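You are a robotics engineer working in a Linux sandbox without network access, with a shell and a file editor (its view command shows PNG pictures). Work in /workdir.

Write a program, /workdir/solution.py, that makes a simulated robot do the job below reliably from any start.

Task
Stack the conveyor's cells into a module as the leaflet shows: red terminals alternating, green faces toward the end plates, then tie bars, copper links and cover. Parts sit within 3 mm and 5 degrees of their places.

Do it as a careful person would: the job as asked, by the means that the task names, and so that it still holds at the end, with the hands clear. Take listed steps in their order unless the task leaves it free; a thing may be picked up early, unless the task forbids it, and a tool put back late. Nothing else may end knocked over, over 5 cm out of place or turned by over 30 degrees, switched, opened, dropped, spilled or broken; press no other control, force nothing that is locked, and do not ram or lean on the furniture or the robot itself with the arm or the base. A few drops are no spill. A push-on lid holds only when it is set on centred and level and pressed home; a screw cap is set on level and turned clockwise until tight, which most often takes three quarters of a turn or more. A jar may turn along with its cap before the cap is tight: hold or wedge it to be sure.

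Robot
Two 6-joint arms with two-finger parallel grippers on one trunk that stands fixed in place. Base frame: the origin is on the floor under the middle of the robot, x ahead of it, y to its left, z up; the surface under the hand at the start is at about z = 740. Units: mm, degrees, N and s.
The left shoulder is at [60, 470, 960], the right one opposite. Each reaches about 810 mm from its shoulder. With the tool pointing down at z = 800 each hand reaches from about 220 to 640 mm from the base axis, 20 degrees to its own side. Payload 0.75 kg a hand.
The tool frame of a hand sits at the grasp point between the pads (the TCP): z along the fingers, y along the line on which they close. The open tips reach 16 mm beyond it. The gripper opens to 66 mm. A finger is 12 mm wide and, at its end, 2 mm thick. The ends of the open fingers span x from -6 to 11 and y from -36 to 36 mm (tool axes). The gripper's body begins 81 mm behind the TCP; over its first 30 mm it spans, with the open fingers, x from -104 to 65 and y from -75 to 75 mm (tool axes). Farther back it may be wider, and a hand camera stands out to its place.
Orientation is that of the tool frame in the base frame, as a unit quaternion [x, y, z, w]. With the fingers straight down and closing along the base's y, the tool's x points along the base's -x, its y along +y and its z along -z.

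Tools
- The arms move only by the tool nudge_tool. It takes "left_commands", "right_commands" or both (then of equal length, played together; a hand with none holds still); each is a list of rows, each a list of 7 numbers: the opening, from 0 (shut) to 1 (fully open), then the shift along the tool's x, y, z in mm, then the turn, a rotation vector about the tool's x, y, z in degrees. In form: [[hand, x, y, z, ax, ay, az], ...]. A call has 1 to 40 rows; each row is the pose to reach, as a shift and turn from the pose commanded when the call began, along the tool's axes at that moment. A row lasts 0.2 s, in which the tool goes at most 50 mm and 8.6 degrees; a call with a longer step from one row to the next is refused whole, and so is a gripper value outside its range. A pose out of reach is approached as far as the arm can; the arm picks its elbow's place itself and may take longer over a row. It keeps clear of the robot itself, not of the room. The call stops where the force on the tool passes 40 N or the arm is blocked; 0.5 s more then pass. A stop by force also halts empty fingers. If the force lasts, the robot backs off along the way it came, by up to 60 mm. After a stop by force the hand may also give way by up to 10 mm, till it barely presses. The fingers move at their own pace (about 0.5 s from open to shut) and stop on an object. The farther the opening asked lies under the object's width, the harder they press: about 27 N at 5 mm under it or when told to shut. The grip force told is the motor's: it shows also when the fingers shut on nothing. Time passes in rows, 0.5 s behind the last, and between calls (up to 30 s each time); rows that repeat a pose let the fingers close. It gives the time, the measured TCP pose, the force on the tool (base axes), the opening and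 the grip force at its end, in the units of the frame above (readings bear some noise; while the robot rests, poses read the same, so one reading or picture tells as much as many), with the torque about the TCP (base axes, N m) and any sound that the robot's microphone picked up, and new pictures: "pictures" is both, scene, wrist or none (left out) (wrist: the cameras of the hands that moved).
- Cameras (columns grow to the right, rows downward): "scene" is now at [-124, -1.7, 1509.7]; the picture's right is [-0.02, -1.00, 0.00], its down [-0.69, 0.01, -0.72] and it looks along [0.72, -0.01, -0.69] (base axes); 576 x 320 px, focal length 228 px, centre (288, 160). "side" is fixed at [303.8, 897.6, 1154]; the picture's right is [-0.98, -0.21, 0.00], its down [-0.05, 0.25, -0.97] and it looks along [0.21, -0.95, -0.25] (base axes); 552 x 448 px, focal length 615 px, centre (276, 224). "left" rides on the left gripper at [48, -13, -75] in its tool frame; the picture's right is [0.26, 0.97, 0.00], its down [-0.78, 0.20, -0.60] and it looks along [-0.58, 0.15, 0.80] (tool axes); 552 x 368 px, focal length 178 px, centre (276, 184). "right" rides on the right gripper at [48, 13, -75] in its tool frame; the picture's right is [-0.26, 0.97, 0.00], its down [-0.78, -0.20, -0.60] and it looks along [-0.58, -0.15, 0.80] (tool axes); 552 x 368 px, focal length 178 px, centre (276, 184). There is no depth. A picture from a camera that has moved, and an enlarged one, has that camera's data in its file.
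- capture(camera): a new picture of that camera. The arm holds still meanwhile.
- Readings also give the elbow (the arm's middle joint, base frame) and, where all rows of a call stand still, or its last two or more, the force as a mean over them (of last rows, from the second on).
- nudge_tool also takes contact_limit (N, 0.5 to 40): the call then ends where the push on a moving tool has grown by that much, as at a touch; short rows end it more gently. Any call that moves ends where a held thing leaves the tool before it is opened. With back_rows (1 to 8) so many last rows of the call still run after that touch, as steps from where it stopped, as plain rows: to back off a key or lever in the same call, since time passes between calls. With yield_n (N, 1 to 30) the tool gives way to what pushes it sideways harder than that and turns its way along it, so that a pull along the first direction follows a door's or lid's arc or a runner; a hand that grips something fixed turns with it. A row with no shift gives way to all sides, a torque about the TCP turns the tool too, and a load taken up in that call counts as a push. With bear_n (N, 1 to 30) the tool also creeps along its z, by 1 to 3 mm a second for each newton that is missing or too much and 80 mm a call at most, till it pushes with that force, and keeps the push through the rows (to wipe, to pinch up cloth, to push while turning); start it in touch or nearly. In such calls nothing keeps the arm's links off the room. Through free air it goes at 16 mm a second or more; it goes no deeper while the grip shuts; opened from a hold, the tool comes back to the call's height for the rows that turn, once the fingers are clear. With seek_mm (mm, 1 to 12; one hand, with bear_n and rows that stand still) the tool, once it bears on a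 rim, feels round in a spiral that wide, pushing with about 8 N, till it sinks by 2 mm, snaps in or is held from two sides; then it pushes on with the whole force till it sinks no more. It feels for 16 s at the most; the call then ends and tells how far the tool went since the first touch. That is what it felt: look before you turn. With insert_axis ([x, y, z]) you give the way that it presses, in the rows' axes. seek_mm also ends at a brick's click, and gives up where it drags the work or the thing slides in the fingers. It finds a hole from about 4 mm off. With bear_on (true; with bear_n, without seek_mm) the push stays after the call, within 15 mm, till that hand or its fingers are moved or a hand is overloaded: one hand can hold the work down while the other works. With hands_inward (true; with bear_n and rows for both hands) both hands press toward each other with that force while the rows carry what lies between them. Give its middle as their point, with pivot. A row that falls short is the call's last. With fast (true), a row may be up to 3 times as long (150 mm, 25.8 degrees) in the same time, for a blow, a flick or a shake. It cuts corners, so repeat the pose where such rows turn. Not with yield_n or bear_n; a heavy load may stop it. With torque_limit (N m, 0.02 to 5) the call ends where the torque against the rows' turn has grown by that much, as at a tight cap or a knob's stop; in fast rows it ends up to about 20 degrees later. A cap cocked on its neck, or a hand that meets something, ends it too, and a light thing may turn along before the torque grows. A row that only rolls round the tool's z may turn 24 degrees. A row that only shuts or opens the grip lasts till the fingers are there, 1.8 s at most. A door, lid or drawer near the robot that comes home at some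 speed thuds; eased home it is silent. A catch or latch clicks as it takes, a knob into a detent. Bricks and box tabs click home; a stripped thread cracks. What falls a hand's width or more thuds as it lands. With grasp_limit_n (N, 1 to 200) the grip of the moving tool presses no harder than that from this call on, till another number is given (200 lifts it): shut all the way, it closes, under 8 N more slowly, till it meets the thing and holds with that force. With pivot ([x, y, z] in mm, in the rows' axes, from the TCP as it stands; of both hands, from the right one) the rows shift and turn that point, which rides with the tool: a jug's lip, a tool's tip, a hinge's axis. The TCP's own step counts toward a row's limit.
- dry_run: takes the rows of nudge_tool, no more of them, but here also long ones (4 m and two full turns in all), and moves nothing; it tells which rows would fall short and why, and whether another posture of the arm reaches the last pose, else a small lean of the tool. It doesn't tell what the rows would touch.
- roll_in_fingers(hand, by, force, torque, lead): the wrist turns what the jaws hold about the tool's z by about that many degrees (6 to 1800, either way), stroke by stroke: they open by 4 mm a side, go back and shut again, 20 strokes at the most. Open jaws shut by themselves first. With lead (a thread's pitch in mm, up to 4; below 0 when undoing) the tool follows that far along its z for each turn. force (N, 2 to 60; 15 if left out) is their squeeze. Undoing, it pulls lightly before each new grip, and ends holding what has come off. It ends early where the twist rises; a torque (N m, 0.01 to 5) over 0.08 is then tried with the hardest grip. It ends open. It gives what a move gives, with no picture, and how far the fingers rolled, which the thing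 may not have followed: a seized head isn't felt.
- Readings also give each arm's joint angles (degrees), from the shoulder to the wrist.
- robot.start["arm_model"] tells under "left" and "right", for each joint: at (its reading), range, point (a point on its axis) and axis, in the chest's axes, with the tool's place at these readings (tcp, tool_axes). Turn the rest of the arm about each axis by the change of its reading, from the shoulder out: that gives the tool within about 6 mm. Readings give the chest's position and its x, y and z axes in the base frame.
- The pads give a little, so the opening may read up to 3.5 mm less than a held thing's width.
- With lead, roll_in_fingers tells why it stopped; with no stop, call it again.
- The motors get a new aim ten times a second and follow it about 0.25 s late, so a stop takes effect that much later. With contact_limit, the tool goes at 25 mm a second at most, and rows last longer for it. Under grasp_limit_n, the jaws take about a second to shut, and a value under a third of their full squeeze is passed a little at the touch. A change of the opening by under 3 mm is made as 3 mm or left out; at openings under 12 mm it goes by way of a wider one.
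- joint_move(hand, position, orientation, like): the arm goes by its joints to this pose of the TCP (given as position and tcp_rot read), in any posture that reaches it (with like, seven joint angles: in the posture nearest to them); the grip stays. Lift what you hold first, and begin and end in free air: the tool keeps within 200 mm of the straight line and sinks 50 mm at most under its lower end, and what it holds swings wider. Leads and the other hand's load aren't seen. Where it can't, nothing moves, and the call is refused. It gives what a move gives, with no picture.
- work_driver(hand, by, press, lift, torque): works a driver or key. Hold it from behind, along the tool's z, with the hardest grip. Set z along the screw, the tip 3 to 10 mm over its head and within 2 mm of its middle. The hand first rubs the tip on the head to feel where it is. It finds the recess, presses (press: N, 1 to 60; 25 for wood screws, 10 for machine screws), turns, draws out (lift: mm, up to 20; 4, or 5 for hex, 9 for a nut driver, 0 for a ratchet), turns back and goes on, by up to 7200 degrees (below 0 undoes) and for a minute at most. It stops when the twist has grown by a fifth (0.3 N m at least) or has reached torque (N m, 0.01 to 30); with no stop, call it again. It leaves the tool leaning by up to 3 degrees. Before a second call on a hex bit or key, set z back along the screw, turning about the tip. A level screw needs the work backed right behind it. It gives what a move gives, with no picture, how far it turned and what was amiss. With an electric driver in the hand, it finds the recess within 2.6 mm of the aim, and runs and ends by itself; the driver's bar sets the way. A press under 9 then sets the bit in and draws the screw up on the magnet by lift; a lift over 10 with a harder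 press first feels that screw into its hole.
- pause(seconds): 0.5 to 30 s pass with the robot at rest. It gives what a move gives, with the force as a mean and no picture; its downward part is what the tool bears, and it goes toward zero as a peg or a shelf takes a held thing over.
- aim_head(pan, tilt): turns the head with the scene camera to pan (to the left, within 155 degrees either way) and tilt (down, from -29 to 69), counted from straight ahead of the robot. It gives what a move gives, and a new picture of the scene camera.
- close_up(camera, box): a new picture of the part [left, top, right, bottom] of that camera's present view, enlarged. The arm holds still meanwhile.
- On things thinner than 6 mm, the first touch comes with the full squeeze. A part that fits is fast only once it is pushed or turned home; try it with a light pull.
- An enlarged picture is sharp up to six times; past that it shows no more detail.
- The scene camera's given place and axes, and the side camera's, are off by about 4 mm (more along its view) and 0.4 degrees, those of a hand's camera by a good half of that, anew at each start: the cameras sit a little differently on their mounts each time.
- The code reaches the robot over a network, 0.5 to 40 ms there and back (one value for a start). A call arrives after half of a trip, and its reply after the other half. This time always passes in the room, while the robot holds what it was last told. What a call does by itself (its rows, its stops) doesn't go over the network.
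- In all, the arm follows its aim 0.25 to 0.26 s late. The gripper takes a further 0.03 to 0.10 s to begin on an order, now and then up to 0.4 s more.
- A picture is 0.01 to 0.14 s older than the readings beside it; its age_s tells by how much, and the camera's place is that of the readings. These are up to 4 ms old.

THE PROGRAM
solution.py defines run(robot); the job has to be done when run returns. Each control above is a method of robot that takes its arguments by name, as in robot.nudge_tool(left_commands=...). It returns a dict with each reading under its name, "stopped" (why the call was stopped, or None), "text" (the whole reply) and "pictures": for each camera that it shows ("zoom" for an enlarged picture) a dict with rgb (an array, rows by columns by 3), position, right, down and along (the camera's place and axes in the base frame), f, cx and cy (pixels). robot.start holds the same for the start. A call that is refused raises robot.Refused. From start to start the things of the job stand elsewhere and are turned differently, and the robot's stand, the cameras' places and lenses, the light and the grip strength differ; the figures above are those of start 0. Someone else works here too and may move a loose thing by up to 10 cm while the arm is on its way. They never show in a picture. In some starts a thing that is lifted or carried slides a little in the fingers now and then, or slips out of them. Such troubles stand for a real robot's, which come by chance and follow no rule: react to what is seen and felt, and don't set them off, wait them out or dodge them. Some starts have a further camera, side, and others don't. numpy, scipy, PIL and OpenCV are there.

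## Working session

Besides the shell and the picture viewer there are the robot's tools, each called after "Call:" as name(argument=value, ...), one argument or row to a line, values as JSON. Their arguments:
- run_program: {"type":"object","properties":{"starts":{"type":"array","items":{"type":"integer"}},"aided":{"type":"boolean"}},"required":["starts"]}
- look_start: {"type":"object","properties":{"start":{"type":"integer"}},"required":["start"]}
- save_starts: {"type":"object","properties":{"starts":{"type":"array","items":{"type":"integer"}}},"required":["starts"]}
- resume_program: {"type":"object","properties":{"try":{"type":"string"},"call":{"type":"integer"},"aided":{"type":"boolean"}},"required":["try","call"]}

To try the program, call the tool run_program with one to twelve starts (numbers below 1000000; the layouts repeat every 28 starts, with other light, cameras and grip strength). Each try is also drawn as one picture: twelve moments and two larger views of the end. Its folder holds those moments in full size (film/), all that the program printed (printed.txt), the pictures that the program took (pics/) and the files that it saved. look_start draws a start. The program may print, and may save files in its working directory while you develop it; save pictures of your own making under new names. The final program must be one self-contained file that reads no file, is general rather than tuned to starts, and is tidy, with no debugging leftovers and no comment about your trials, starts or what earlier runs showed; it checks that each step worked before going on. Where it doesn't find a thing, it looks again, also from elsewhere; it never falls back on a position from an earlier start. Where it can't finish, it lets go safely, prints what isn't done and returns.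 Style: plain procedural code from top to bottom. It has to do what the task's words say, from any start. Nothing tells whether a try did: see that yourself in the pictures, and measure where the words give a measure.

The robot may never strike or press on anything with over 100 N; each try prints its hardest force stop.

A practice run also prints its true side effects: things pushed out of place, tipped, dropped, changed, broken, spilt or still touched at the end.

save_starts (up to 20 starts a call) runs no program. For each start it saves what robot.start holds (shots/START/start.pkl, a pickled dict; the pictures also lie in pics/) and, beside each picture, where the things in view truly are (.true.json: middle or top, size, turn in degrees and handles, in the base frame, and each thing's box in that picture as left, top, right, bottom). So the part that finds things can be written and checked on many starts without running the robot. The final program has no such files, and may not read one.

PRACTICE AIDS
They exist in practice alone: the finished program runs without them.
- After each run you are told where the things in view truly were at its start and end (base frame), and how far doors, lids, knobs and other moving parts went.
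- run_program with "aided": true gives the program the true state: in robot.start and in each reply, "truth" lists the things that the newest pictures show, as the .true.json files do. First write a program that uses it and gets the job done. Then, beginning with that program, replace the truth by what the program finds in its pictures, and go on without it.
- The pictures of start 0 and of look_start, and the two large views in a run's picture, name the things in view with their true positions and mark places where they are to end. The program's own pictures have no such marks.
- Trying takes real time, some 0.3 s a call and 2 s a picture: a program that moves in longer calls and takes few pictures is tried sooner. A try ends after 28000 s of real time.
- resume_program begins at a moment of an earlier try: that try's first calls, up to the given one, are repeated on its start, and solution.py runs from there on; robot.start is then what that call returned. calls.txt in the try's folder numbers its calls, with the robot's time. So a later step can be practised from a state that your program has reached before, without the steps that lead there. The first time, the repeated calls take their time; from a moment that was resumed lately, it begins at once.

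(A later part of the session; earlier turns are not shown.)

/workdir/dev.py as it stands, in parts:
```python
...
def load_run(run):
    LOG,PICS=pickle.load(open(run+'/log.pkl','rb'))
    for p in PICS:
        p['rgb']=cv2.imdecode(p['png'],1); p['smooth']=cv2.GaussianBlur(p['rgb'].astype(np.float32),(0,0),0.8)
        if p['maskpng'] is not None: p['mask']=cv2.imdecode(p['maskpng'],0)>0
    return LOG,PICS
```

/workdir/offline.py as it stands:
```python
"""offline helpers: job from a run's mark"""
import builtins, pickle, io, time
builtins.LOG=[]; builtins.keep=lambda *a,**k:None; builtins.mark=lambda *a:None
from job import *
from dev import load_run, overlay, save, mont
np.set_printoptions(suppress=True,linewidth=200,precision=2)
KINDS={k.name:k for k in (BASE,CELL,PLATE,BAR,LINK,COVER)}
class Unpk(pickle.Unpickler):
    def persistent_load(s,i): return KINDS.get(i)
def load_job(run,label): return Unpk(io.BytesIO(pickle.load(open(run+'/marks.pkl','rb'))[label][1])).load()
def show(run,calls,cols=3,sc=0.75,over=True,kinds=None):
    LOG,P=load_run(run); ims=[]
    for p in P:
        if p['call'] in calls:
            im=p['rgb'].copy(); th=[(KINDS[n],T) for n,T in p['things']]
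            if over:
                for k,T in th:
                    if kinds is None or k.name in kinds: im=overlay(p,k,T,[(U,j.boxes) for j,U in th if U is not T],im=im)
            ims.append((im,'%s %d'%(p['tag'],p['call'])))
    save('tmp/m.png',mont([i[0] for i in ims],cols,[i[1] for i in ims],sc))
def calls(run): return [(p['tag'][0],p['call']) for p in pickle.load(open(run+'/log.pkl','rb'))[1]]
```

Call:
run_program(
  starts=[0,3,5,4],
)

```text
start 0: the program ran to its end; ended at 483 s after 246 calls; force stops 0; side effects: none; picture: runs/023_start0/film.png
truly, at the start (base frame, mm): green-faced short cell middle [333.0, 117.0, 842.0], turned -180.0 degrees; short cell middle [405.0, 117.0, 842.0], turned -180.0 degrees; short cell middle [477.0, 117.0, 842.0], turned -180.0 degrees; short cell middle [549.0, 117.0, 842.0], turned -180.0 degrees; short cell middle [333.0, 283.0, 842.0], turned -180.0 degrees; short cell middle [405.0, 283.0, 842.0], turned -180.0 degrees; short cell middle [549.0, 283.0, 842.0], turned -180.0 degrees; green-faced short cell middle [477.0, 283.0, 842.0], turned -180.0 degrees; eared end plate middle [663.0, -214.0, 802.0], turned -12.0 degrees; tie bar middle [412.0, -541.0, 745.0], turned -89.0 degrees; eared end plate middle [608.0, -101.0, 802.0], turned 0.0 degrees; tie bar middle [464.0, -539.0, 745.0], turned -84.0 degrees; copper link middle [282.0, -592.0, 745.0], turned 112.0 degrees; copper link middle [360.0, -454.0, 745.0], turned -114.0 degrees; copper link middle [286.0, -519.0, 745.0], turned 72.0 degrees; copper link middle [308.0, -714.0, 745.0], turned -10.0 degrees
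truly, at the end (base frame, mm): green-faced short cell middle [452.0, -285.0, 816.0], turned -90.0 degrees; short cell middle [452.0, -258.0, 816.0], turned 90.0 degrees; short cell middle [452.0, -231.0, 816.0], turned -90.0 degrees; short cell middle [549.0, 117.0, 842.0], turned -180.0 degrees; short cell middle [333.0, 283.0, 842.0], turned -180.0 degrees; short cell middle [405.0, 283.0, 842.0], turned -180.0 degrees; short cell middle [549.0, 283.0, 842.0], turned -180.0 degrees; green-faced short cell middle [477.0, 283.0, 842.0], turned -180.0 degrees; eared end plate middle [452.0, -307.0, 826.0], turned -90.0 degrees; tie bar middle [412.0, -541.0, 745.0], turned -89.0 degrees; eared end plate middle [600.0, -667.0, 802.0], turned 61.0 degrees; tie bar middle [464.0, -539.0, 745.0], turned -84.0 degrees; copper link middle [282.0, -592.0, 745.0], turned 112.0 degrees; copper link middle [360.0, -454.0, 745.0], turned -114.0 degrees; copper link middle [286.0, -519.0, 745.0], turned 72.0 degrees; copper link middle [308.0, -714.0, 745.0], turned -10.0 degrees

start 3: the program ran to its end; ended at 392 s after 232 calls; force stops 0; side effects: none; picture: runs/023_start3/film.png
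truly, at the start (base frame, mm): green-faced short cell middle [333.0, 67.0, 842.0], turned -180.0 degrees; short cell middle [405.0, 67.0, 842.0], turned -180.0 degrees; short cell middle [477.0, 67.0, 842.0], turned -180.0 degrees; short cell middle [549.0, 67.0, 842.0], turned -180.0 degrees; short cell middle [333.0, 233.0, 842.0], turned -180.0 degrees; short cell middle [405.0, 233.0, 842.0], turned -180.0 degrees; short cell middle [549.0, 233.0, 842.0], turned -180.0 degrees; green-faced short cell middle [477.0, 233.0, 842.0], turned -180.0 degrees; eared end plate middle [610.0, -333.0, 802.0], turned 2.0 degrees; tie bar middle [400.0, -555.0, 745.0], turned -90.0 degrees; eared end plate middle [672.0, -174.0, 802.0], turned 12.0 degrees; tie bar middle [458.0, -549.0, 745.0], turned -87.0 degrees; copper link middle [290.0, -400.0, 745.0], turned -9.0 degrees; copper link middle [372.0, -741.0, 745.0], turned 119.0 degrees; copper link middle [347.0, -540.0, 745.0], turned 73.0 degrees; copper link middle [294.0, -700.0, 745.0], turned -56.0 degrees
truly, at the end (base frame, mm): green-faced short cell middle [452.0, -334.0, 816.0], turned -90.0 degrees; short cell middle [453.0, -305.0, 816.0], turned 90.0 degrees; short cell middle [477.0, 67.0, 842.0], turned -180.0 degrees; short cell middle [549.0, 67.0, 842.0], turned -180.0 degrees; short cell middle [452.0, -278.0, 816.0], turned -90.0 degrees; short cell middle [405.0, 233.0, 842.0], turned -180.0 degrees; short cell middle [549.0, 233.0, 842.0], turned -180.0 degrees; green-faced short cell middle [477.0, 233.0, 842.0], turned -180.0 degrees; eared end plate middle [453.0, -357.0, 826.0], turned 90.0 degrees; tie bar middle [400.0, -555.0, 745.0], turned -90.0 degrees; eared end plate middle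 [581.0, -437.0, 802.0], turned -90.0 degrees; tie bar middle [458.0, -549.0, 745.0], turned -87.0 degrees; copper link middle [290.0, -400.0, 745.0], turned -9.0 degrees; copper link middle [372.0, -741.0, 745.0], turned 119.0 degrees; copper link middle [347.0, -540.0, 745.0], turned 73.0 degrees; copper link middle [294.0, -700.0, 745.0], turned -56.0 degrees

start 5: the program ran to its end; ended at 415 s after 232 calls; force stops 0; side effects: none; picture: runs/023_start5/film.png
truly, at the start (base frame, mm): green-faced short cell middle [333.0, 67.0, 842.0], turned -180.0 degrees; short cell middle [405.0, 67.0, 842.0], turned -180.0 degrees; short cell middle [477.0, 67.0, 842.0], turned -180.0 degrees; short cell middle [549.0, 67.0, 842.0], turned -180.0 degrees; short cell middle [333.0, 233.0, 842.0], turned -180.0 degrees; short cell middle [405.0, 233.0, 842.0], turned -180.0 degrees; short cell middle [549.0, 233.0, 842.0], turned -180.0 degrees; green-faced short cell middle [477.0, 233.0, 842.0], turned -180.0 degrees; eared end plate middle [661.0, -292.0, 802.0], turned -11.0 degrees; tie bar middle [388.0, -544.0, 745.0], turned -92.0 degrees; eared end plate middle [598.0, -120.0, 802.0], turned -2.0 degrees; tie bar middle [430.0, -648.0, 745.0], turned -91.0 degrees; copper link middle [582.0, -260.0, 745.0], turned 63.0 degrees; copper link middle [444.0, -451.0, 745.0], turned -113.0 degrees; copper link middle [316.0, -762.0, 745.0], turned -42.0 degrees; copper link middle [302.0, -521.0, 745.0], turned -81.0 degrees
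truly, at the end (base frame, mm): green-faced short cell middle [454.0, -335.0, 816.0], turned -90.0 degrees; short cell middle [452.0, -309.0, 816.0], turned 90.0 degrees; short cell middle [453.0, -282.0, 816.0], turned -90.0 degrees; short cell middle [549.0, 67.0, 842.0], turned -180.0 degrees; short cell middle [333.0, 233.0, 842.0], turned -180.0 degrees; short cell middle [405.0, 233.0, 842.0], turned -180.0 degrees; short cell middle [549.0, 233.0, 842.0], turned -180.0 degrees; green-faced short cell middle [477.0, 233.0, 842.0], turned -180.0 degrees; eared end plate middle [453.0, -357.0, 826.0], turned -90.0 degrees; tie bar middle [388.0, -544.0, 745.0], turned -92.0 degrees; eared end plate middle [598.0, -120.0, 802.0], turned -2.0 degrees; tie bar middle [430.0, -648.0, 745.0], turned -91.0 degrees; copper link middle [282.0, -690.0, 745.0], turned -90.0 degrees; copper link middle [444.0, -451.0, 745.0], turned -113.0 degrees; copper link middle [316.0, -762.0, 745.0], turned -42.0 degrees; copper link middle [302.0, -521.0, 745.0], turned -81.0 degrees

start 4: the program ran to its end; ended at 374 s after 209 calls; force stops 0; side effects: none; picture: runs/023_start4/film.png
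truly, at the start (base frame, mm): green-faced short cell middle [333.0, 267.0, 842.0], turned -180.0 degrees; short cell middle [405.0, 267.0, 842.0], turned -180.0 degrees; short cell middle [477.0, 267.0, 842.0], turned -180.0 degrees; short cell middle [549.0, 267.0, 842.0], turned -180.0 degrees; short cell middle [333.0, 433.0, 842.0], turned -180.0 degrees; short cell middle [405.0, 433.0, 842.0], turned -180.0 degrees; short cell middle [549.0, 433.0, 842.0], turned -180.0 degrees; green-faced short cell middle [477.0, 433.0, 842.0], turned -180.0 degrees; eared end plate middle [664.0, -132.0, 802.0], turned 8.0 degrees; tie bar middle [404.0, -341.0, 745.0], turned -85.0 degrees; eared end plate middle [643.0, 83.0, 802.0], turned -4.0 degrees; tie bar middle [473.0, -335.0, 745.0], turned -82.0 degrees; copper link middle [287.0, -246.0, 745.0], turned 93.0 degrees; copper link middle [318.0, -388.0, 745.0], turned -42.0 degrees; copper link middle [408.0, -579.0, 745.0], turned -176.0 degrees; copper link middle [296.0, -50.0, 745.0], turned -77.0 degrees
truly, at the end (base frame, mm): green-faced short cell middle [452.0, -135.0, 816.0], turned -90.0 degrees; short cell middle [416.0, 15.0, 816.0], turned 0.0 degrees; short cell middle [477.0, 267.0, 842.0], turned -180.0 degrees; short cell middle [549.0, 267.0, 842.0], turned -180.0 degrees; short cell middle [333.0, 433.0, 842.0], turned -180.0 degrees; short cell middle [405.0, 433.0, 842.0], turned -180.0 degrees; short cell middle [549.0, 433.0, 842.0], turned -180.0 degrees; green-faced short cell middle [477.0, 433.0, 842.0], turned -180.0 degrees; eared end plate middle [664.0, -132.0, 802.0], turned 8.0 degrees; tie bar middle [404.0, -341.0, 745.0], turned -85.0 degrees; eared end plate middle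 [453.0, -157.0, 826.0], turned -90.0 degrees; tie bar middle [473.0, -335.0, 745.0], turned -82.0 degrees; copper link middle [287.0, -246.0, 745.0], turned 93.0 degrees; copper link middle [318.0, -388.0, 745.0], turned -42.0 degrees; copper link middle [408.0, -579.0, 745.0], turned -176.0 degrees; copper link middle [296.0, -50.0, 745.0], turned -77.0 degrees
```

```bash
cd /workdir && sed -n '/== s0/,/== s2/p' runs/023_start0/out.txt | cut -c1-150; for s in 0 3 5 4; do echo "--$s"; grep -E 'PLAN|RESULT|STOP|>>|LOST|not seen|Error|entered' runs/023_start$s/out.txt | cut -c1-130; done
```

```text
== s0 call 41 t 91
PLAN r c13 L37x q50H>53H(147,-476,0) end plate [ 670.87 -213.36  740.  ]
  travel right 37.0 [[-12.0, 98.0, 95.0], [-12.0, 98.0, 95.0], [44.0, 57.0, 56.0], [44.0, 57.0, 56.0]]
  sight 0.9 [ 0.17  0.61 -1.44  0.09 -0.03 -0.12]
  hunt 0 [ 0.32  0.05  3.4   0.18 -0.36  0.19]
  hunt 1 [ 0.77 -0.61  0.02 -0.57 -0.48 -0.17]
  gap 21.7 27.1 [ 0.55 -0.14  0.23 -0.46  0.59 -0.15]
  held 0.82 [ 4.66 -0.56  2.71  0.22  2.91  0.43] [0.37 1.27 1.29 0.82 0.27 0.17] 41 21.7
  travel right 38.0 [[51.0, 49.0, 58.0], [51.0, 33.0, 73.0], [51.0, 32.0, 98.0], [51.0, 48.0, 85.0]]
  held 0.91 [ 0.49 -1.23 -0.68  0.47  0.11  0.39] [1.   0.83 1.15 0.53 0.7  0.16] 0 21.7
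  hunt 1 [-1.76  0.15  1.21 -0.05  0.18  0.43]
  sink 5.8 1.6
  set [-0.37  0.97  1.15  0.26  0.26 -0.61]
PLAN r c6 L15 q40>31 end plate [ 608.07 -664.4   740.  ]
  travel right 23.0 [[50.0, 45.0, 88.0], [50.0, 45.0, 88.0], [36.0, 66.0, 65.0], [36.0, 66.0, 65.0]]
  sight 0.94 [-0.44 -2.8  -0.82  0.05 -0.48  0.04]
  hunt 0 [ 1.6  -0.16 -0.8  -0.34 -0.1   0.08]
  hunt 2 [ 0.08 -0.16 -0.75 -0.05  0.4   0.01]
  gap 7.7 26.5 [-0.16 -0.15  0.82 -0.25 -0.33  0.04]
  held 0.92 [ 0.5   0.18 -1.23 -0.03  0.74  0.14] [1.48 0.71 1.23 0.52 0.84 0.21] 4 7.7
  travel right 25.0 [[39.0, 66.0, 61.0], [37.0, 60.0, 71.0], [26.0, 76.0, 94.0], [26.0, 78.0, 92.0]]
  module 0.89 [ 1.03  0.15  0.69  0.05 -0.12 -0.11] [0.15 0.47 0.57 0.2  0.2  0.09]
  held 0.91 [ 1.07  0.21 -0.37 -0.16  1.22  0.15] [1.55 0.33 1.18 0.2  0.95 0.2 ] 4 7.7
  hunt 3 [-0.41  0.45 -0.06  0.01 -0.1  -0.23]
  module 0.91 [-0.95  0.03 -0.2  -0.01  0.09  0.18] [0.15 0.34 0.56 0.2  0.21 0.1 ]
  held 0.89 [ 1.13  0.17 -0.4  -0.14  1.23  0.16] [1.6  0.36 1.19 0.22 0.98 0.22] 4 7.7
  hunt 2 [-0.53 -0.12 -0.52 -0.32 -0.11 -0.12]
  module 0.89 [-0.01  0.22  0.18  0.05  0.03 -0.03] [0.16 0.34 0.57 0.2  0.21 0.09]
  held 0.9 [ 1.04  0.15 -0.46 -0.12  1.17  0.15] [1.6  0.36 1.19 0.22 0.98 0.21] 4 7.7
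  hunt 0 [-0.61  0.06 -0.43 -0.25 -0.08 -0.15]
  before [ 0.76 -0.01  2.43  0.25  0.08  0.15] [20.62 27.95 77.41  2.77 90.55 20.37]
  sink 9.4 7.7
  entered [-1.02 -0.91 -5.2  -0.08  0.89  0.17]
  sink 4.6 1.2
  module 0.86 [ 0.54  0.01  0.   -0.05 -0.1   0.1 ] [0.15 0.28 0.48 0.2  0.23 0.14]
  held 0.93 [ 1.   -3.52 -0.13  1.97  1.28  0.79] [1.62 0.34 1.18 0.18 0.98 0.21] 5 7.7
  down [-0.96 -3.19  0.2  -2.    0.13 -0.02]
  module 0.77 [-0.5  -0.63  0.32 -0.17  0.09 -0.23] [0.24 0.33 0.86 0.21 0.21 0.12]
  RESULT end plate 0.95 [-1.51 -0.92 -1.04 -0.93  0.67  0.04]
== s1 call 82 t 166
  prepare end plate 15.7 13.9
PLAN r c14 L45x q49H>55H(147,-476,0) end plate [ 615.27 -100.97  740.  ]
  travel right 28.0 [[28.0, 75.0, 92.0], [28.0, 74.0, 94.0], [41.0, 63.0, 51.0], [42.0, 65.0, 48.0]]
  sight 0.93 [ 0.31  0.04 -1.17 -0.01 -0.16 -0.44]
  hunt 0 [ 0.18  1.15 -0.11 -0.24 -0.07  0.34]
  hunt 2 [ 0.93  1.2  -0.19 -0.29 -0.29 -0.15]
  gap 21.7 27.5 [ 0.61 -1.04  0.9  -0.21  0.3  -0.05]
  held 0.96 [ 0.88 -1.31 -0.37  0.48  0.67  0.52] [0.3  2.29 1.27 1.15 0.2  0.36] 3 21.7
  travel right 40.0 [[49.0, 55.0, 51.0], [49.0, 39.0, 66.0], [50.0, 38.0, 96.0], [53.0, 48.0, 86.0]]
  held 0.92 [ 8.37 -1.84  7.61  0.58  5.74  0.67] [1.27 0.81 1.42 0.56 0.72 0.28] 118 21.7
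  hunt 1 [-0.73  1.71 -0.44  0.13 -0.18 -1.57]
  sink 7.4 4.1
  set [ 0.31 -1.76  0.37  0.21  0.15  1.38]
  prepare end plate 6.2 None
  prepare tie bar 4.4 None
  prepare tie bar 4.4 None
  prepare copper link 7.7 None
  prepare copper link 4.6 None
  prepare copper link 4.6 None
  prepare copper link 5.8 None
  prepare copper link 5.3 None
  prepare copper link 4.6 None
  prepare copper link 4.6 None
  prepare cover 6.0 None
== p call 98 t 203
PLAN r c11 L30 q47H>50H(-33,34,22) cell [337.64 116.66 789.36]
  travel right 32.0 [[53.0, 41.0, 92.0], [53.0, 37.0, 95.0], [42.0, 53.0, 61.0], [42.0, 55.0, 60.0]]
  sight 0.85 [ 3.34 -0.   -2.81  0.06 -0.03  0.01]
  hunt 0 [ 1.09 -1.02  1.4   0.07 -0.16 -0.1 ]
  hunt 3 [-0.59 -0.5   0.95 -0.5   0.42  0.11]
  gap 26.3 26.7 [ 0.42 -0.22 -1.16  0.31 -0.4   0.17]
  held 0.85 [ 0.24  0.67  0.41 -0.33  0.44 -0.34] [0.34 0.19 0.11 0.17 0.21 0.06] 1 26.3
  travel right 24.0 [[48.0, 49.0, 60.0], [48.0, 32.0, 76.0], [48.0, 34.0, 122.0], [49.0, 54.0, 102.0]]
  held 0.76 [-0.01  0.87  0.35 -0.41  0.43 -0.4 ] [0.38 0.22 0.12 0.2  0.24 0.07] 1 26.3
  hunt 0 [ 1.39 -0.78 -1.27 -0.58  0.04  0.04]
  sink 8.3 6.1
  set [-2.73 -0.22 -0.82  0.08  0.56  0.29]
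PLAN r c4 L8 q29>21 cell [ 425.93 -155.52  762.  ]
  travel right 23.0 [[49.0, 47.0, 108.0], [49.0, 47.0, 108.0], [25.0, 85.0, 67.0], [25.0, 85.0, 67.0]]
  sight 0.86 [ 1.06 -1.09 -0.53  0.25 -0.1  -0.07]
  hunt 0 [ 0.03 -0.57 -0.95  0.    0.1  -0.36]
  hunt 1 [ 0.28  0.26 -0.98  0.33 -0.08 -0.2 ]
  gap 26.3 27.1 [-0.08 -0.12  1.09 -0.11  0.33  0.18]
  held 0.83 [-0.37 -0.2   0.13 -0.03  0.14  0.21] [0.29 0.29 0.16 0.2  0.18 0.08] 1 26.3
  travel right 31.0 [[28.0, 86.0, 64.0], [22.0, 67.0, 89.0], [17.0, 76.0, 88.0], [24.0, 92.0, 65.0]]
  module 0.85 [-0.49 -0.11  0.6  -0.3  -0.25 -0.08] [0.15 0.12 0.32 0.11 0.14 0.08]
  held 0.83 [-0.27  1.22  0.1  -0.82  0.19  0.09] [0.29 1.29 0.26 0.82 0.2  0.07] 1 26.3
  hunt 3 [ 0.15  0.22 -1.32 -0.    0.22 -0.03]
  module 0.93 [ 0.34  0.11  0.23 -0.02 -0.06 -0.06] [0.14 0.13 0.29 0.11 0.16 0.11]
  held 0.85 [-0.28 -0.13  0.18 -0.01  0.2   0.19] [0.28 0.29 0.16 0.18 0.2  0.07] 1 26.3
  hunt 0 [ 0.18 -0.71 -0.83 -0.58  0.18 -0.1 ]
  module 0.93 [ 0.03 -0.01  0.04 -0.02 -0.01  0.  ] [0.14 0.13 0.29 0.11 0.16 0.11]
  held 0.84 [-0.26 -0.13  0.18 -0.    0.21  0.19] [0.28 0.28 0.16 0.18 0.2  0.07] 1 26.3
  hunt 0 [ 0.17 -0.73 -0.76 -0.61  0.18 -0.09]
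  before [ 0.08  4.85  2.8   0.61 -0.18  0.09] [  33.14   23.06   94.75  -15.09   62.44 -140.63]
  sink 9.9 7.7
  entered [-1.57  3.05 -4.76  0.04  0.4  -0.01]
  hunt 0 [ 0.79 -0.28  0.05 -0.13 -0.03  0.02]
  sink 5.5 4.2
  module 0.91 [-0.27 -0.52 -0.24  0.01  0.02 -0.08] [0.14 0.2  0.33 0.13 0.15 0.13]
  held 0.87 [ 0.13 -0.09  0.22 -0.01  0.46  0.2 ] [0.28 0.28 0.16 0.18 0.2  0.07] 1 26.3
  down [-0.5   0.85 -1.48 -0.12 -0.02  0.05]
  module 0.91 [ 0.41 -0.07  0.29  0.04 -0.17  0.27] [0.13 0.32 0.45 0.17 0.11 0.09]
  RESULT cell 0.88 [ 0.09 -0.01 -1.43  0.15 -0.38 -0.08]
== s2 call 136 t 277
--0
PLAN r c13 L37x q50H>53H(147,-476,0) end plate [ 670.87 -213.36  740.  ]
PLAN r c6 L15 q40>31 end plate [ 608.07 -664.4   740.  ]
  entered [-1.02 -0.91 -5.2  -0.08  0.89  0.17]
  RESULT end plate 0.95 [-1.51 -0.92 -1.04 -0.93  0.67  0.04]
PLAN r c14 L45x q49H>55H(147,-476,0) end plate [ 615.27 -100.97  740.  ]
PLAN r c11 L30 q47H>50H(-33,34,22) cell [337.64 116.66 789.36]
PLAN r c4 L8 q29>21 cell [ 425.93 -155.52  762.  ]
  entered [-1.57  3.05 -4.76  0.04  0.4  -0.01]
  RESULT cell 0.88 [ 0.09 -0.01 -1.43  0.15 -0.38 -0.08]
PLAN r c9 L8 q31>51(147,-206,0) copper link [ 304.26 -182.45  740.  ]
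PLAN l c9 L15 q26>50H(-173,94,0) cell [410.23 116.85 789.36]
PLAN r c4 L8 q31>31 cell [290.15 -93.42 740.  ]
  entered [-2.16  2.34 -3.71 -1.02  0.99  0.12]
  RESULT cell 0.85 [-1.04  0.17 -1.41  0.06  0.54 -0.27]
PLAN l c10 L15 q36H>50H(-173,94,0) cell [481.85 117.03 789.36]
PLAN r c4 L8 q31>25 cell [290.3  -93.37 740.  ]
  entered [-1.75  2.63 -4.35 -0.31  0.92 -0.01]
  RESULT cell 0.84 [-0.08  0.34 -1.08  0.21 -0.21  0.09]
--3
PLAN r c6 L15a10 q44>26 end plate [ 613.16 -332.63  740.  ]
  entered [-1.57 -0.88 -5.81 -0.3   1.22 -0.09]
  RESULT end plate 0.93 [-0.3  -3.22  0.66 -1.91  0.58  0.12]
PLAN r c12 L45x q45H>49(128,-197,0) end plate [ 674.5  -172.94  740.  ]
PLAN r c7 L30 q37H>40 cell [332.21  66.4  789.42]
  entered [-1.12  3.39 -6.58 -0.61  0.98 -0.31]
  RESULT cell 0.91 [-0.68 -2.5  -0.63 -0.95  0.04  0.2 ]
PLAN r c11 L30 q46H>51H(27,43,22) cell [404.66  66.82 789.42]
PLAN r c4 L8 q32>26 cell [ 481.55 -196.98  762.  ]
  entered [-2.12  1.59 -4.64 -1.27  0.98  0.01]
  RESULT cell 0.85 [-0.42  0.99 -1.29 -0.42  0.31  0.01]
PLAN l c10 L8 q8>27(-124,306,49) cell [332.2  231.41 789.42]
PLAN r c7 L30 q37H>43H cell [332.14  67.53 789.42]
  entered [-1.29  1.77 -4.17 -0.09  0.24 -0.04]
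  RESULT cell 0.86 [-1.35 -0.63 -2.05 -1.45  0.36  0.15]
--5
PLAN r c11 L45x q39>31(-173,27,0) end plate [ 659.73 -296.94  740.  ]
PLAN r c4 L8 q5>22 end plate [ 276.88 -221.21  740.  ]
  entered [-3.29 -0.55 -6.38 -0.23  1.4  -0.06]
  RESULT end plate 0.88 [ 0.32 -3.26  1.56 -2.45 -0.03 -0.6 ]
PLAN r c14 L8a10 q64>24(-172,-453,0) copper link [ 579.52 -264.88  740.  ]
PLAN r c7 L30 q36H>41 cell [327.74  60.61 789.  ]
  entered [-1.2   1.48 -4.31  0.09  1.1   0.08]
  RESULT cell 0.91 [ 1.    0.26  1.06  0.27  0.14 -0.52]
PLAN l c9 L30 q28>53H(-173,87,0) cell [400.22  60.99 789.  ]
PLAN r c4 L8 q23>27 cell [ 279.26 -155.6   740.  ]
  entered [ 0.01  2.85 -3.88 -0.44  0.64 -0.38]
  RESULT cell 0.87 [ 0.16 -0.8   0.79 -0.19 -0.11 -0.11]
PLAN l c11 L30 q38H>53H(-173,87,0) cell [471.64  61.18 789.  ]
PLAN r c4 L8 q22>20 cell [ 277.44 -156.2   740.  ]
  entered [-1.17  0.75 -5.25 -0.65  0.91 -0.36]
  RESULT cell 0.87 [ 0.44 -1.72  1.31 -0.6   0.2   0.03]
--4
PLAN l c14 L52x q54H>58H(-36,-39,22) end plate [647.95  81.18 740.  ]
PLAN r c4 L8 q46>39 end plate [421.03 -78.3  762.  ]
  entered [-1.54 -1.1  -5.76 -0.64  0.91 -0.  ]
  RESULT end plate 0.95 [-0.96  0.73 -0.45 -0.93  0.85  0.3 ]
PLAN l c9 L15 q2>50H(-36,21,22) cell [334.15 263.65 789.91]
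PLAN r c6 L15 q43H>50H cell [421.71 -20.8  762.  ]
  entered [-1.89  0.84 -7.29 -0.71 -0.08  0.42]
  RESULT cell 0.89 [-0.7  -0.31 -1.88 -1.09 -0.23  0.7 ]
PLAN l c10 L8 q19>49H(-36,51,22) cell [406.07 263.74 789.91]
PLAN r c7 L15 q48H>55H cell [419.62  11.75 762.  ]
   >> 189 nudge_tool stopped in row 6 (right hand): the held thing left the tool; the commanded pose is now the measured one
STOP [425.47  12.37 881.93] [ 50.39  49.24  46.97   8.88  73.26 136.16] 0.0
LOST cell [425.37  14.82 788.3 ]
PLAN r c8 L15a5 q46H>55H cell [425.37  14.82 788.3 ]
PLAN r c8 L15a5 q46H>55H cell [425.37  14.82 788.3 ]
PLAN r c8 L15a5 q46H>55H cell [425.37  14.82 788.3 ]
PLAN r c8 L15a5 q46H>55H cell [425.37  14.82 788.3 ]
PLAN r c8 L15a5 q46H>55H cell [425.37  14.82 788.3 ]
PLAN r c8 L15a5 q46H>55H cell [425.37  14.82 788.3 ]
PLAN r c8 L15a5 q46H>55H cell [425.37  14.82 788.3 ]
PLAN r c8 L15a5 q46H>55H cell [425.37  14.82 788.3 ]
```

View /workdir/runs/023_start0/film.png

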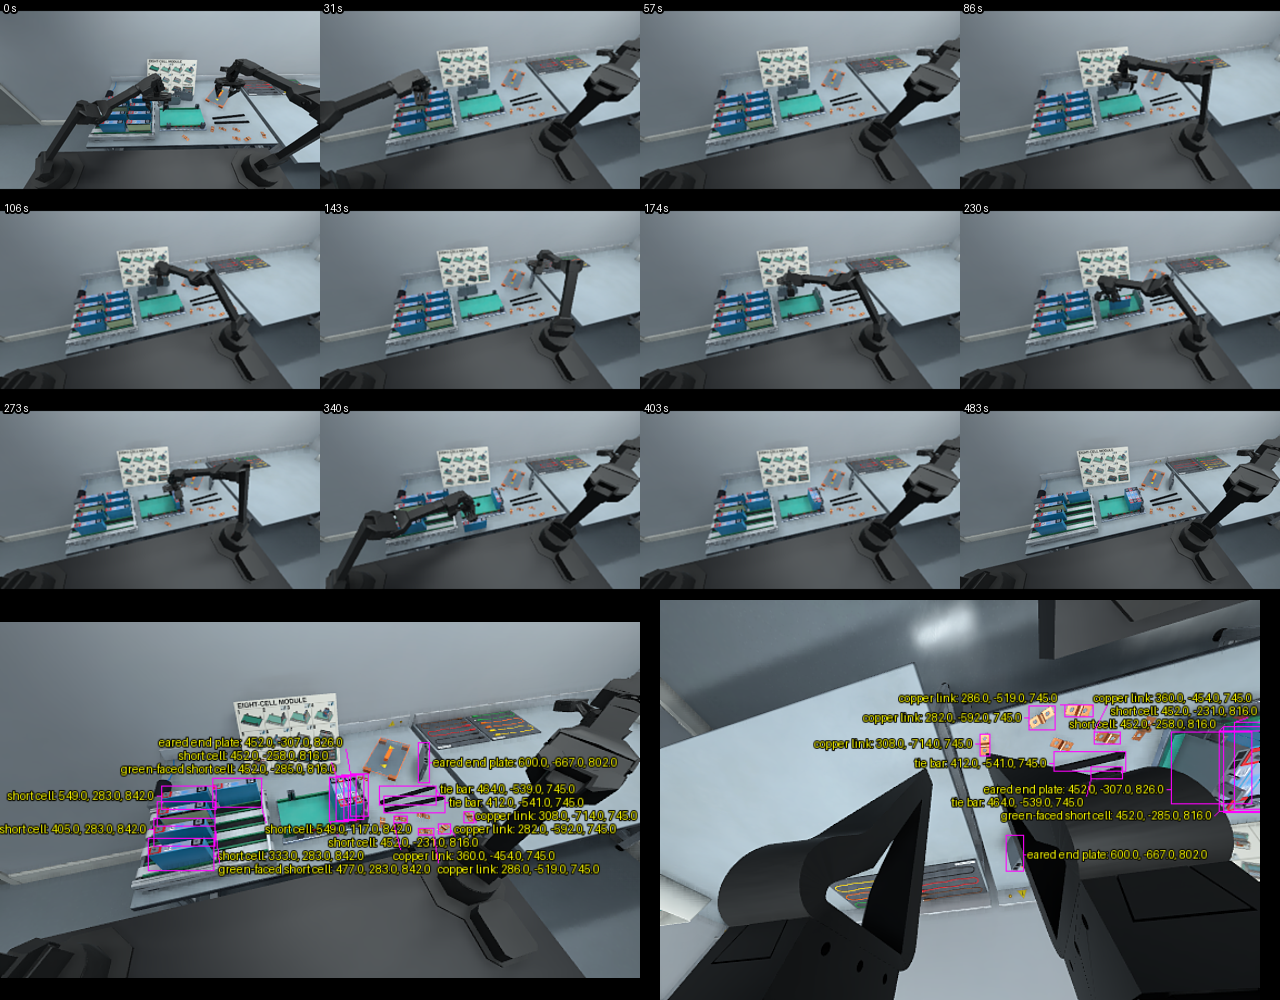

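```bash
cd /workdir && grep '==' runs/023_start0/out.txt | tr '\n' ' '; sed -n '197,246p' runs/023_start0/calls.txt | cut -c1-60 | awk '{printf "%s; ", $0}'; python3 - <<'E'
from offline import *
c=calls('runs/023_start5'); print([x for x in c if 50<x[1]<85])
r=[k for t,k in c if t=='r' and k>45]
L,P=load_run('runs/023_start5')
ks=[p['call'] for p in P if p.get('held') and p['held'][0]=='end plate']
last=[k for k in r if k>ks[-1]][0]
show('runs/023_start5',[ks[-3],ks[-1],last],3,1.0,True)
E
```

```text
== start call 0 t 0 == s0 call 41 t 91 == s1 call 82 t 166 == p call 98 t 203 == s2 call 136 t 277 == s3 call 201 t 397 == end call 246 t 484 197 392.7 s nudge_tool; 198 392.7 s close_up; 199 393.8 s nudge_tool; 200 396.8 s nudge_tool; 201 396.8 s close_up; 202 402.7 s nudge_tool; 203 408.3 s nudge_tool; 204 408.3 s close_up; 205 410.8 s nudge_tool; 206 411.9 s nudge_tool; 207 413.0 s nudge_tool; 208 414.1 s nudge_tool; 209 415.3 s nudge_tool; 210 416.4 s nudge_tool; 211 417.3 s nudge_tool; 212 419.4 s nudge_tool; 213 419.4 s close_up; 214 424.9 s nudge_tool; 215 424.9 s close_up; 216 426.5 s nudge_tool; 217 428.0 s nudge_tool; 218 428.9 s nudge_tool; 219 431.9 s nudge_tool; 220 438.9 s nudge_tool; 221 444.9 s nudge_tool; 222 444.9 s close_up; 223 447.5 s nudge_tool; 224 448.7 s nudge_tool; 225 449.8 s nudge_tool; 226 450.9 s nudge_tool; 227 451.8 s nudge_tool; 228 453.9 s nudge_tool; 229 453.9 s close_up; 230 460.2 s nudge_tool; 231 460.2 s close_up; 232 462.5 s nudge_tool; 233 463.6 s nudge_tool; 234 464.7 s nudge_tool; 235 465.9 s nudge_tool; 236 465.9 s close_up; 237 466.1 s close_up; 238 467.9 s nudge_tool; 239 469.4 s nudge_tool; 240 470.6 s nudge_tool; 241 472.1 s nudge_tool; 242 472.1 s close_up; 243 473.2 s nudge_tool; 244 476.2 s nudge_tool; 245 476.2 s close_up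; 246 483.5 s nudge_tool; [('r', 56), ('r', 61), ('r', 63), ('r', 73), ('r', 75), ('r', 79), ('r', 82), ('r', 84)]
```

View /workdir/tmp/m.png

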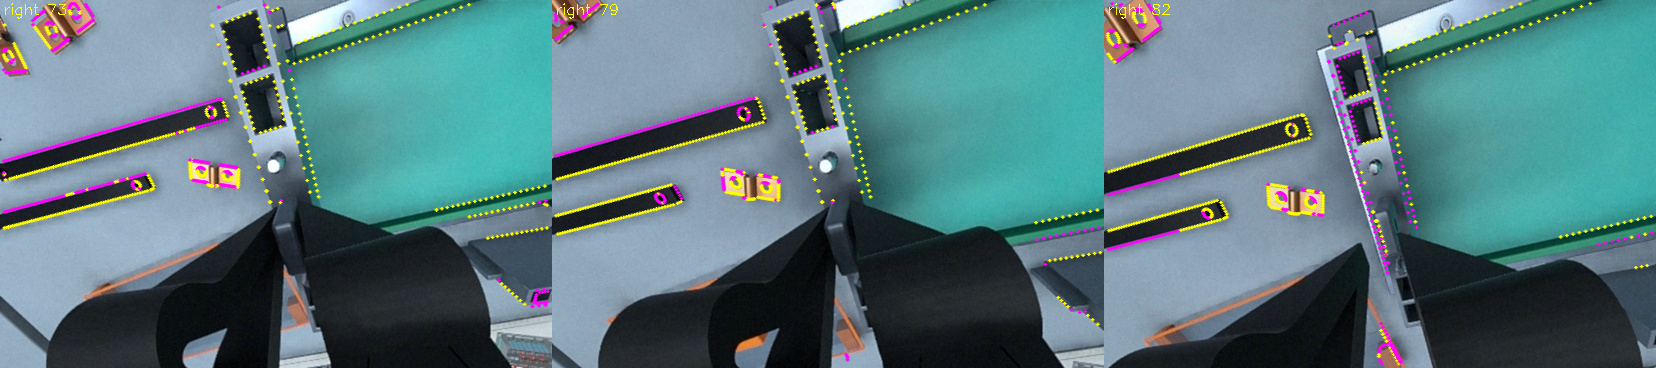

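```bash
cd /workdir && ls && cat mk && wc -l *.py
```

```text
arm.py
ba0.py
build.py
cal1.py
cal2.py
dev.py
dry.py
exp_a.py
exp_b.py
exp_c.py
exp_d.py
fake.py
g2.py
g_base.py
g_cell.py
g_parts.py
hand.py
harness.py
job.py
kin.py
mk
models.py
mont.py
move.py
offline.py
pics
plan.py
plot.py
runs
see.py
shots
sim_plan.py
solution.py
start0
tmp
util.py
vis.py
#!/bin/sh
python3 build.py "$@" vis.py models.py arm.py see.py move.py plan.py hand.py job.py
    52 arm.py
    39 ba0.py
    13 build.py
    33 cal1.py
    39 cal2.py
    61 dev.py
    22 dry.py
    19 exp_a.py
    59 exp_b.py
    22 exp_c.py
     5 exp_d.py
    27 fake.py
    21 g2.py
    30 g_base.py
    40 g_cell.py
    67 g_parts.py
   168 hand.py
    44 harness.py
   185 job.py
    21 kin.py
   106 models.py
    13 mont.py
   219 move.py
    21 offline.py
   189 plan.py
    17 plot.py
    84 see.py
    34 sim_plan.py
  1291 solution.py
    28 util.py
   243 vis.py
  3212 total
```

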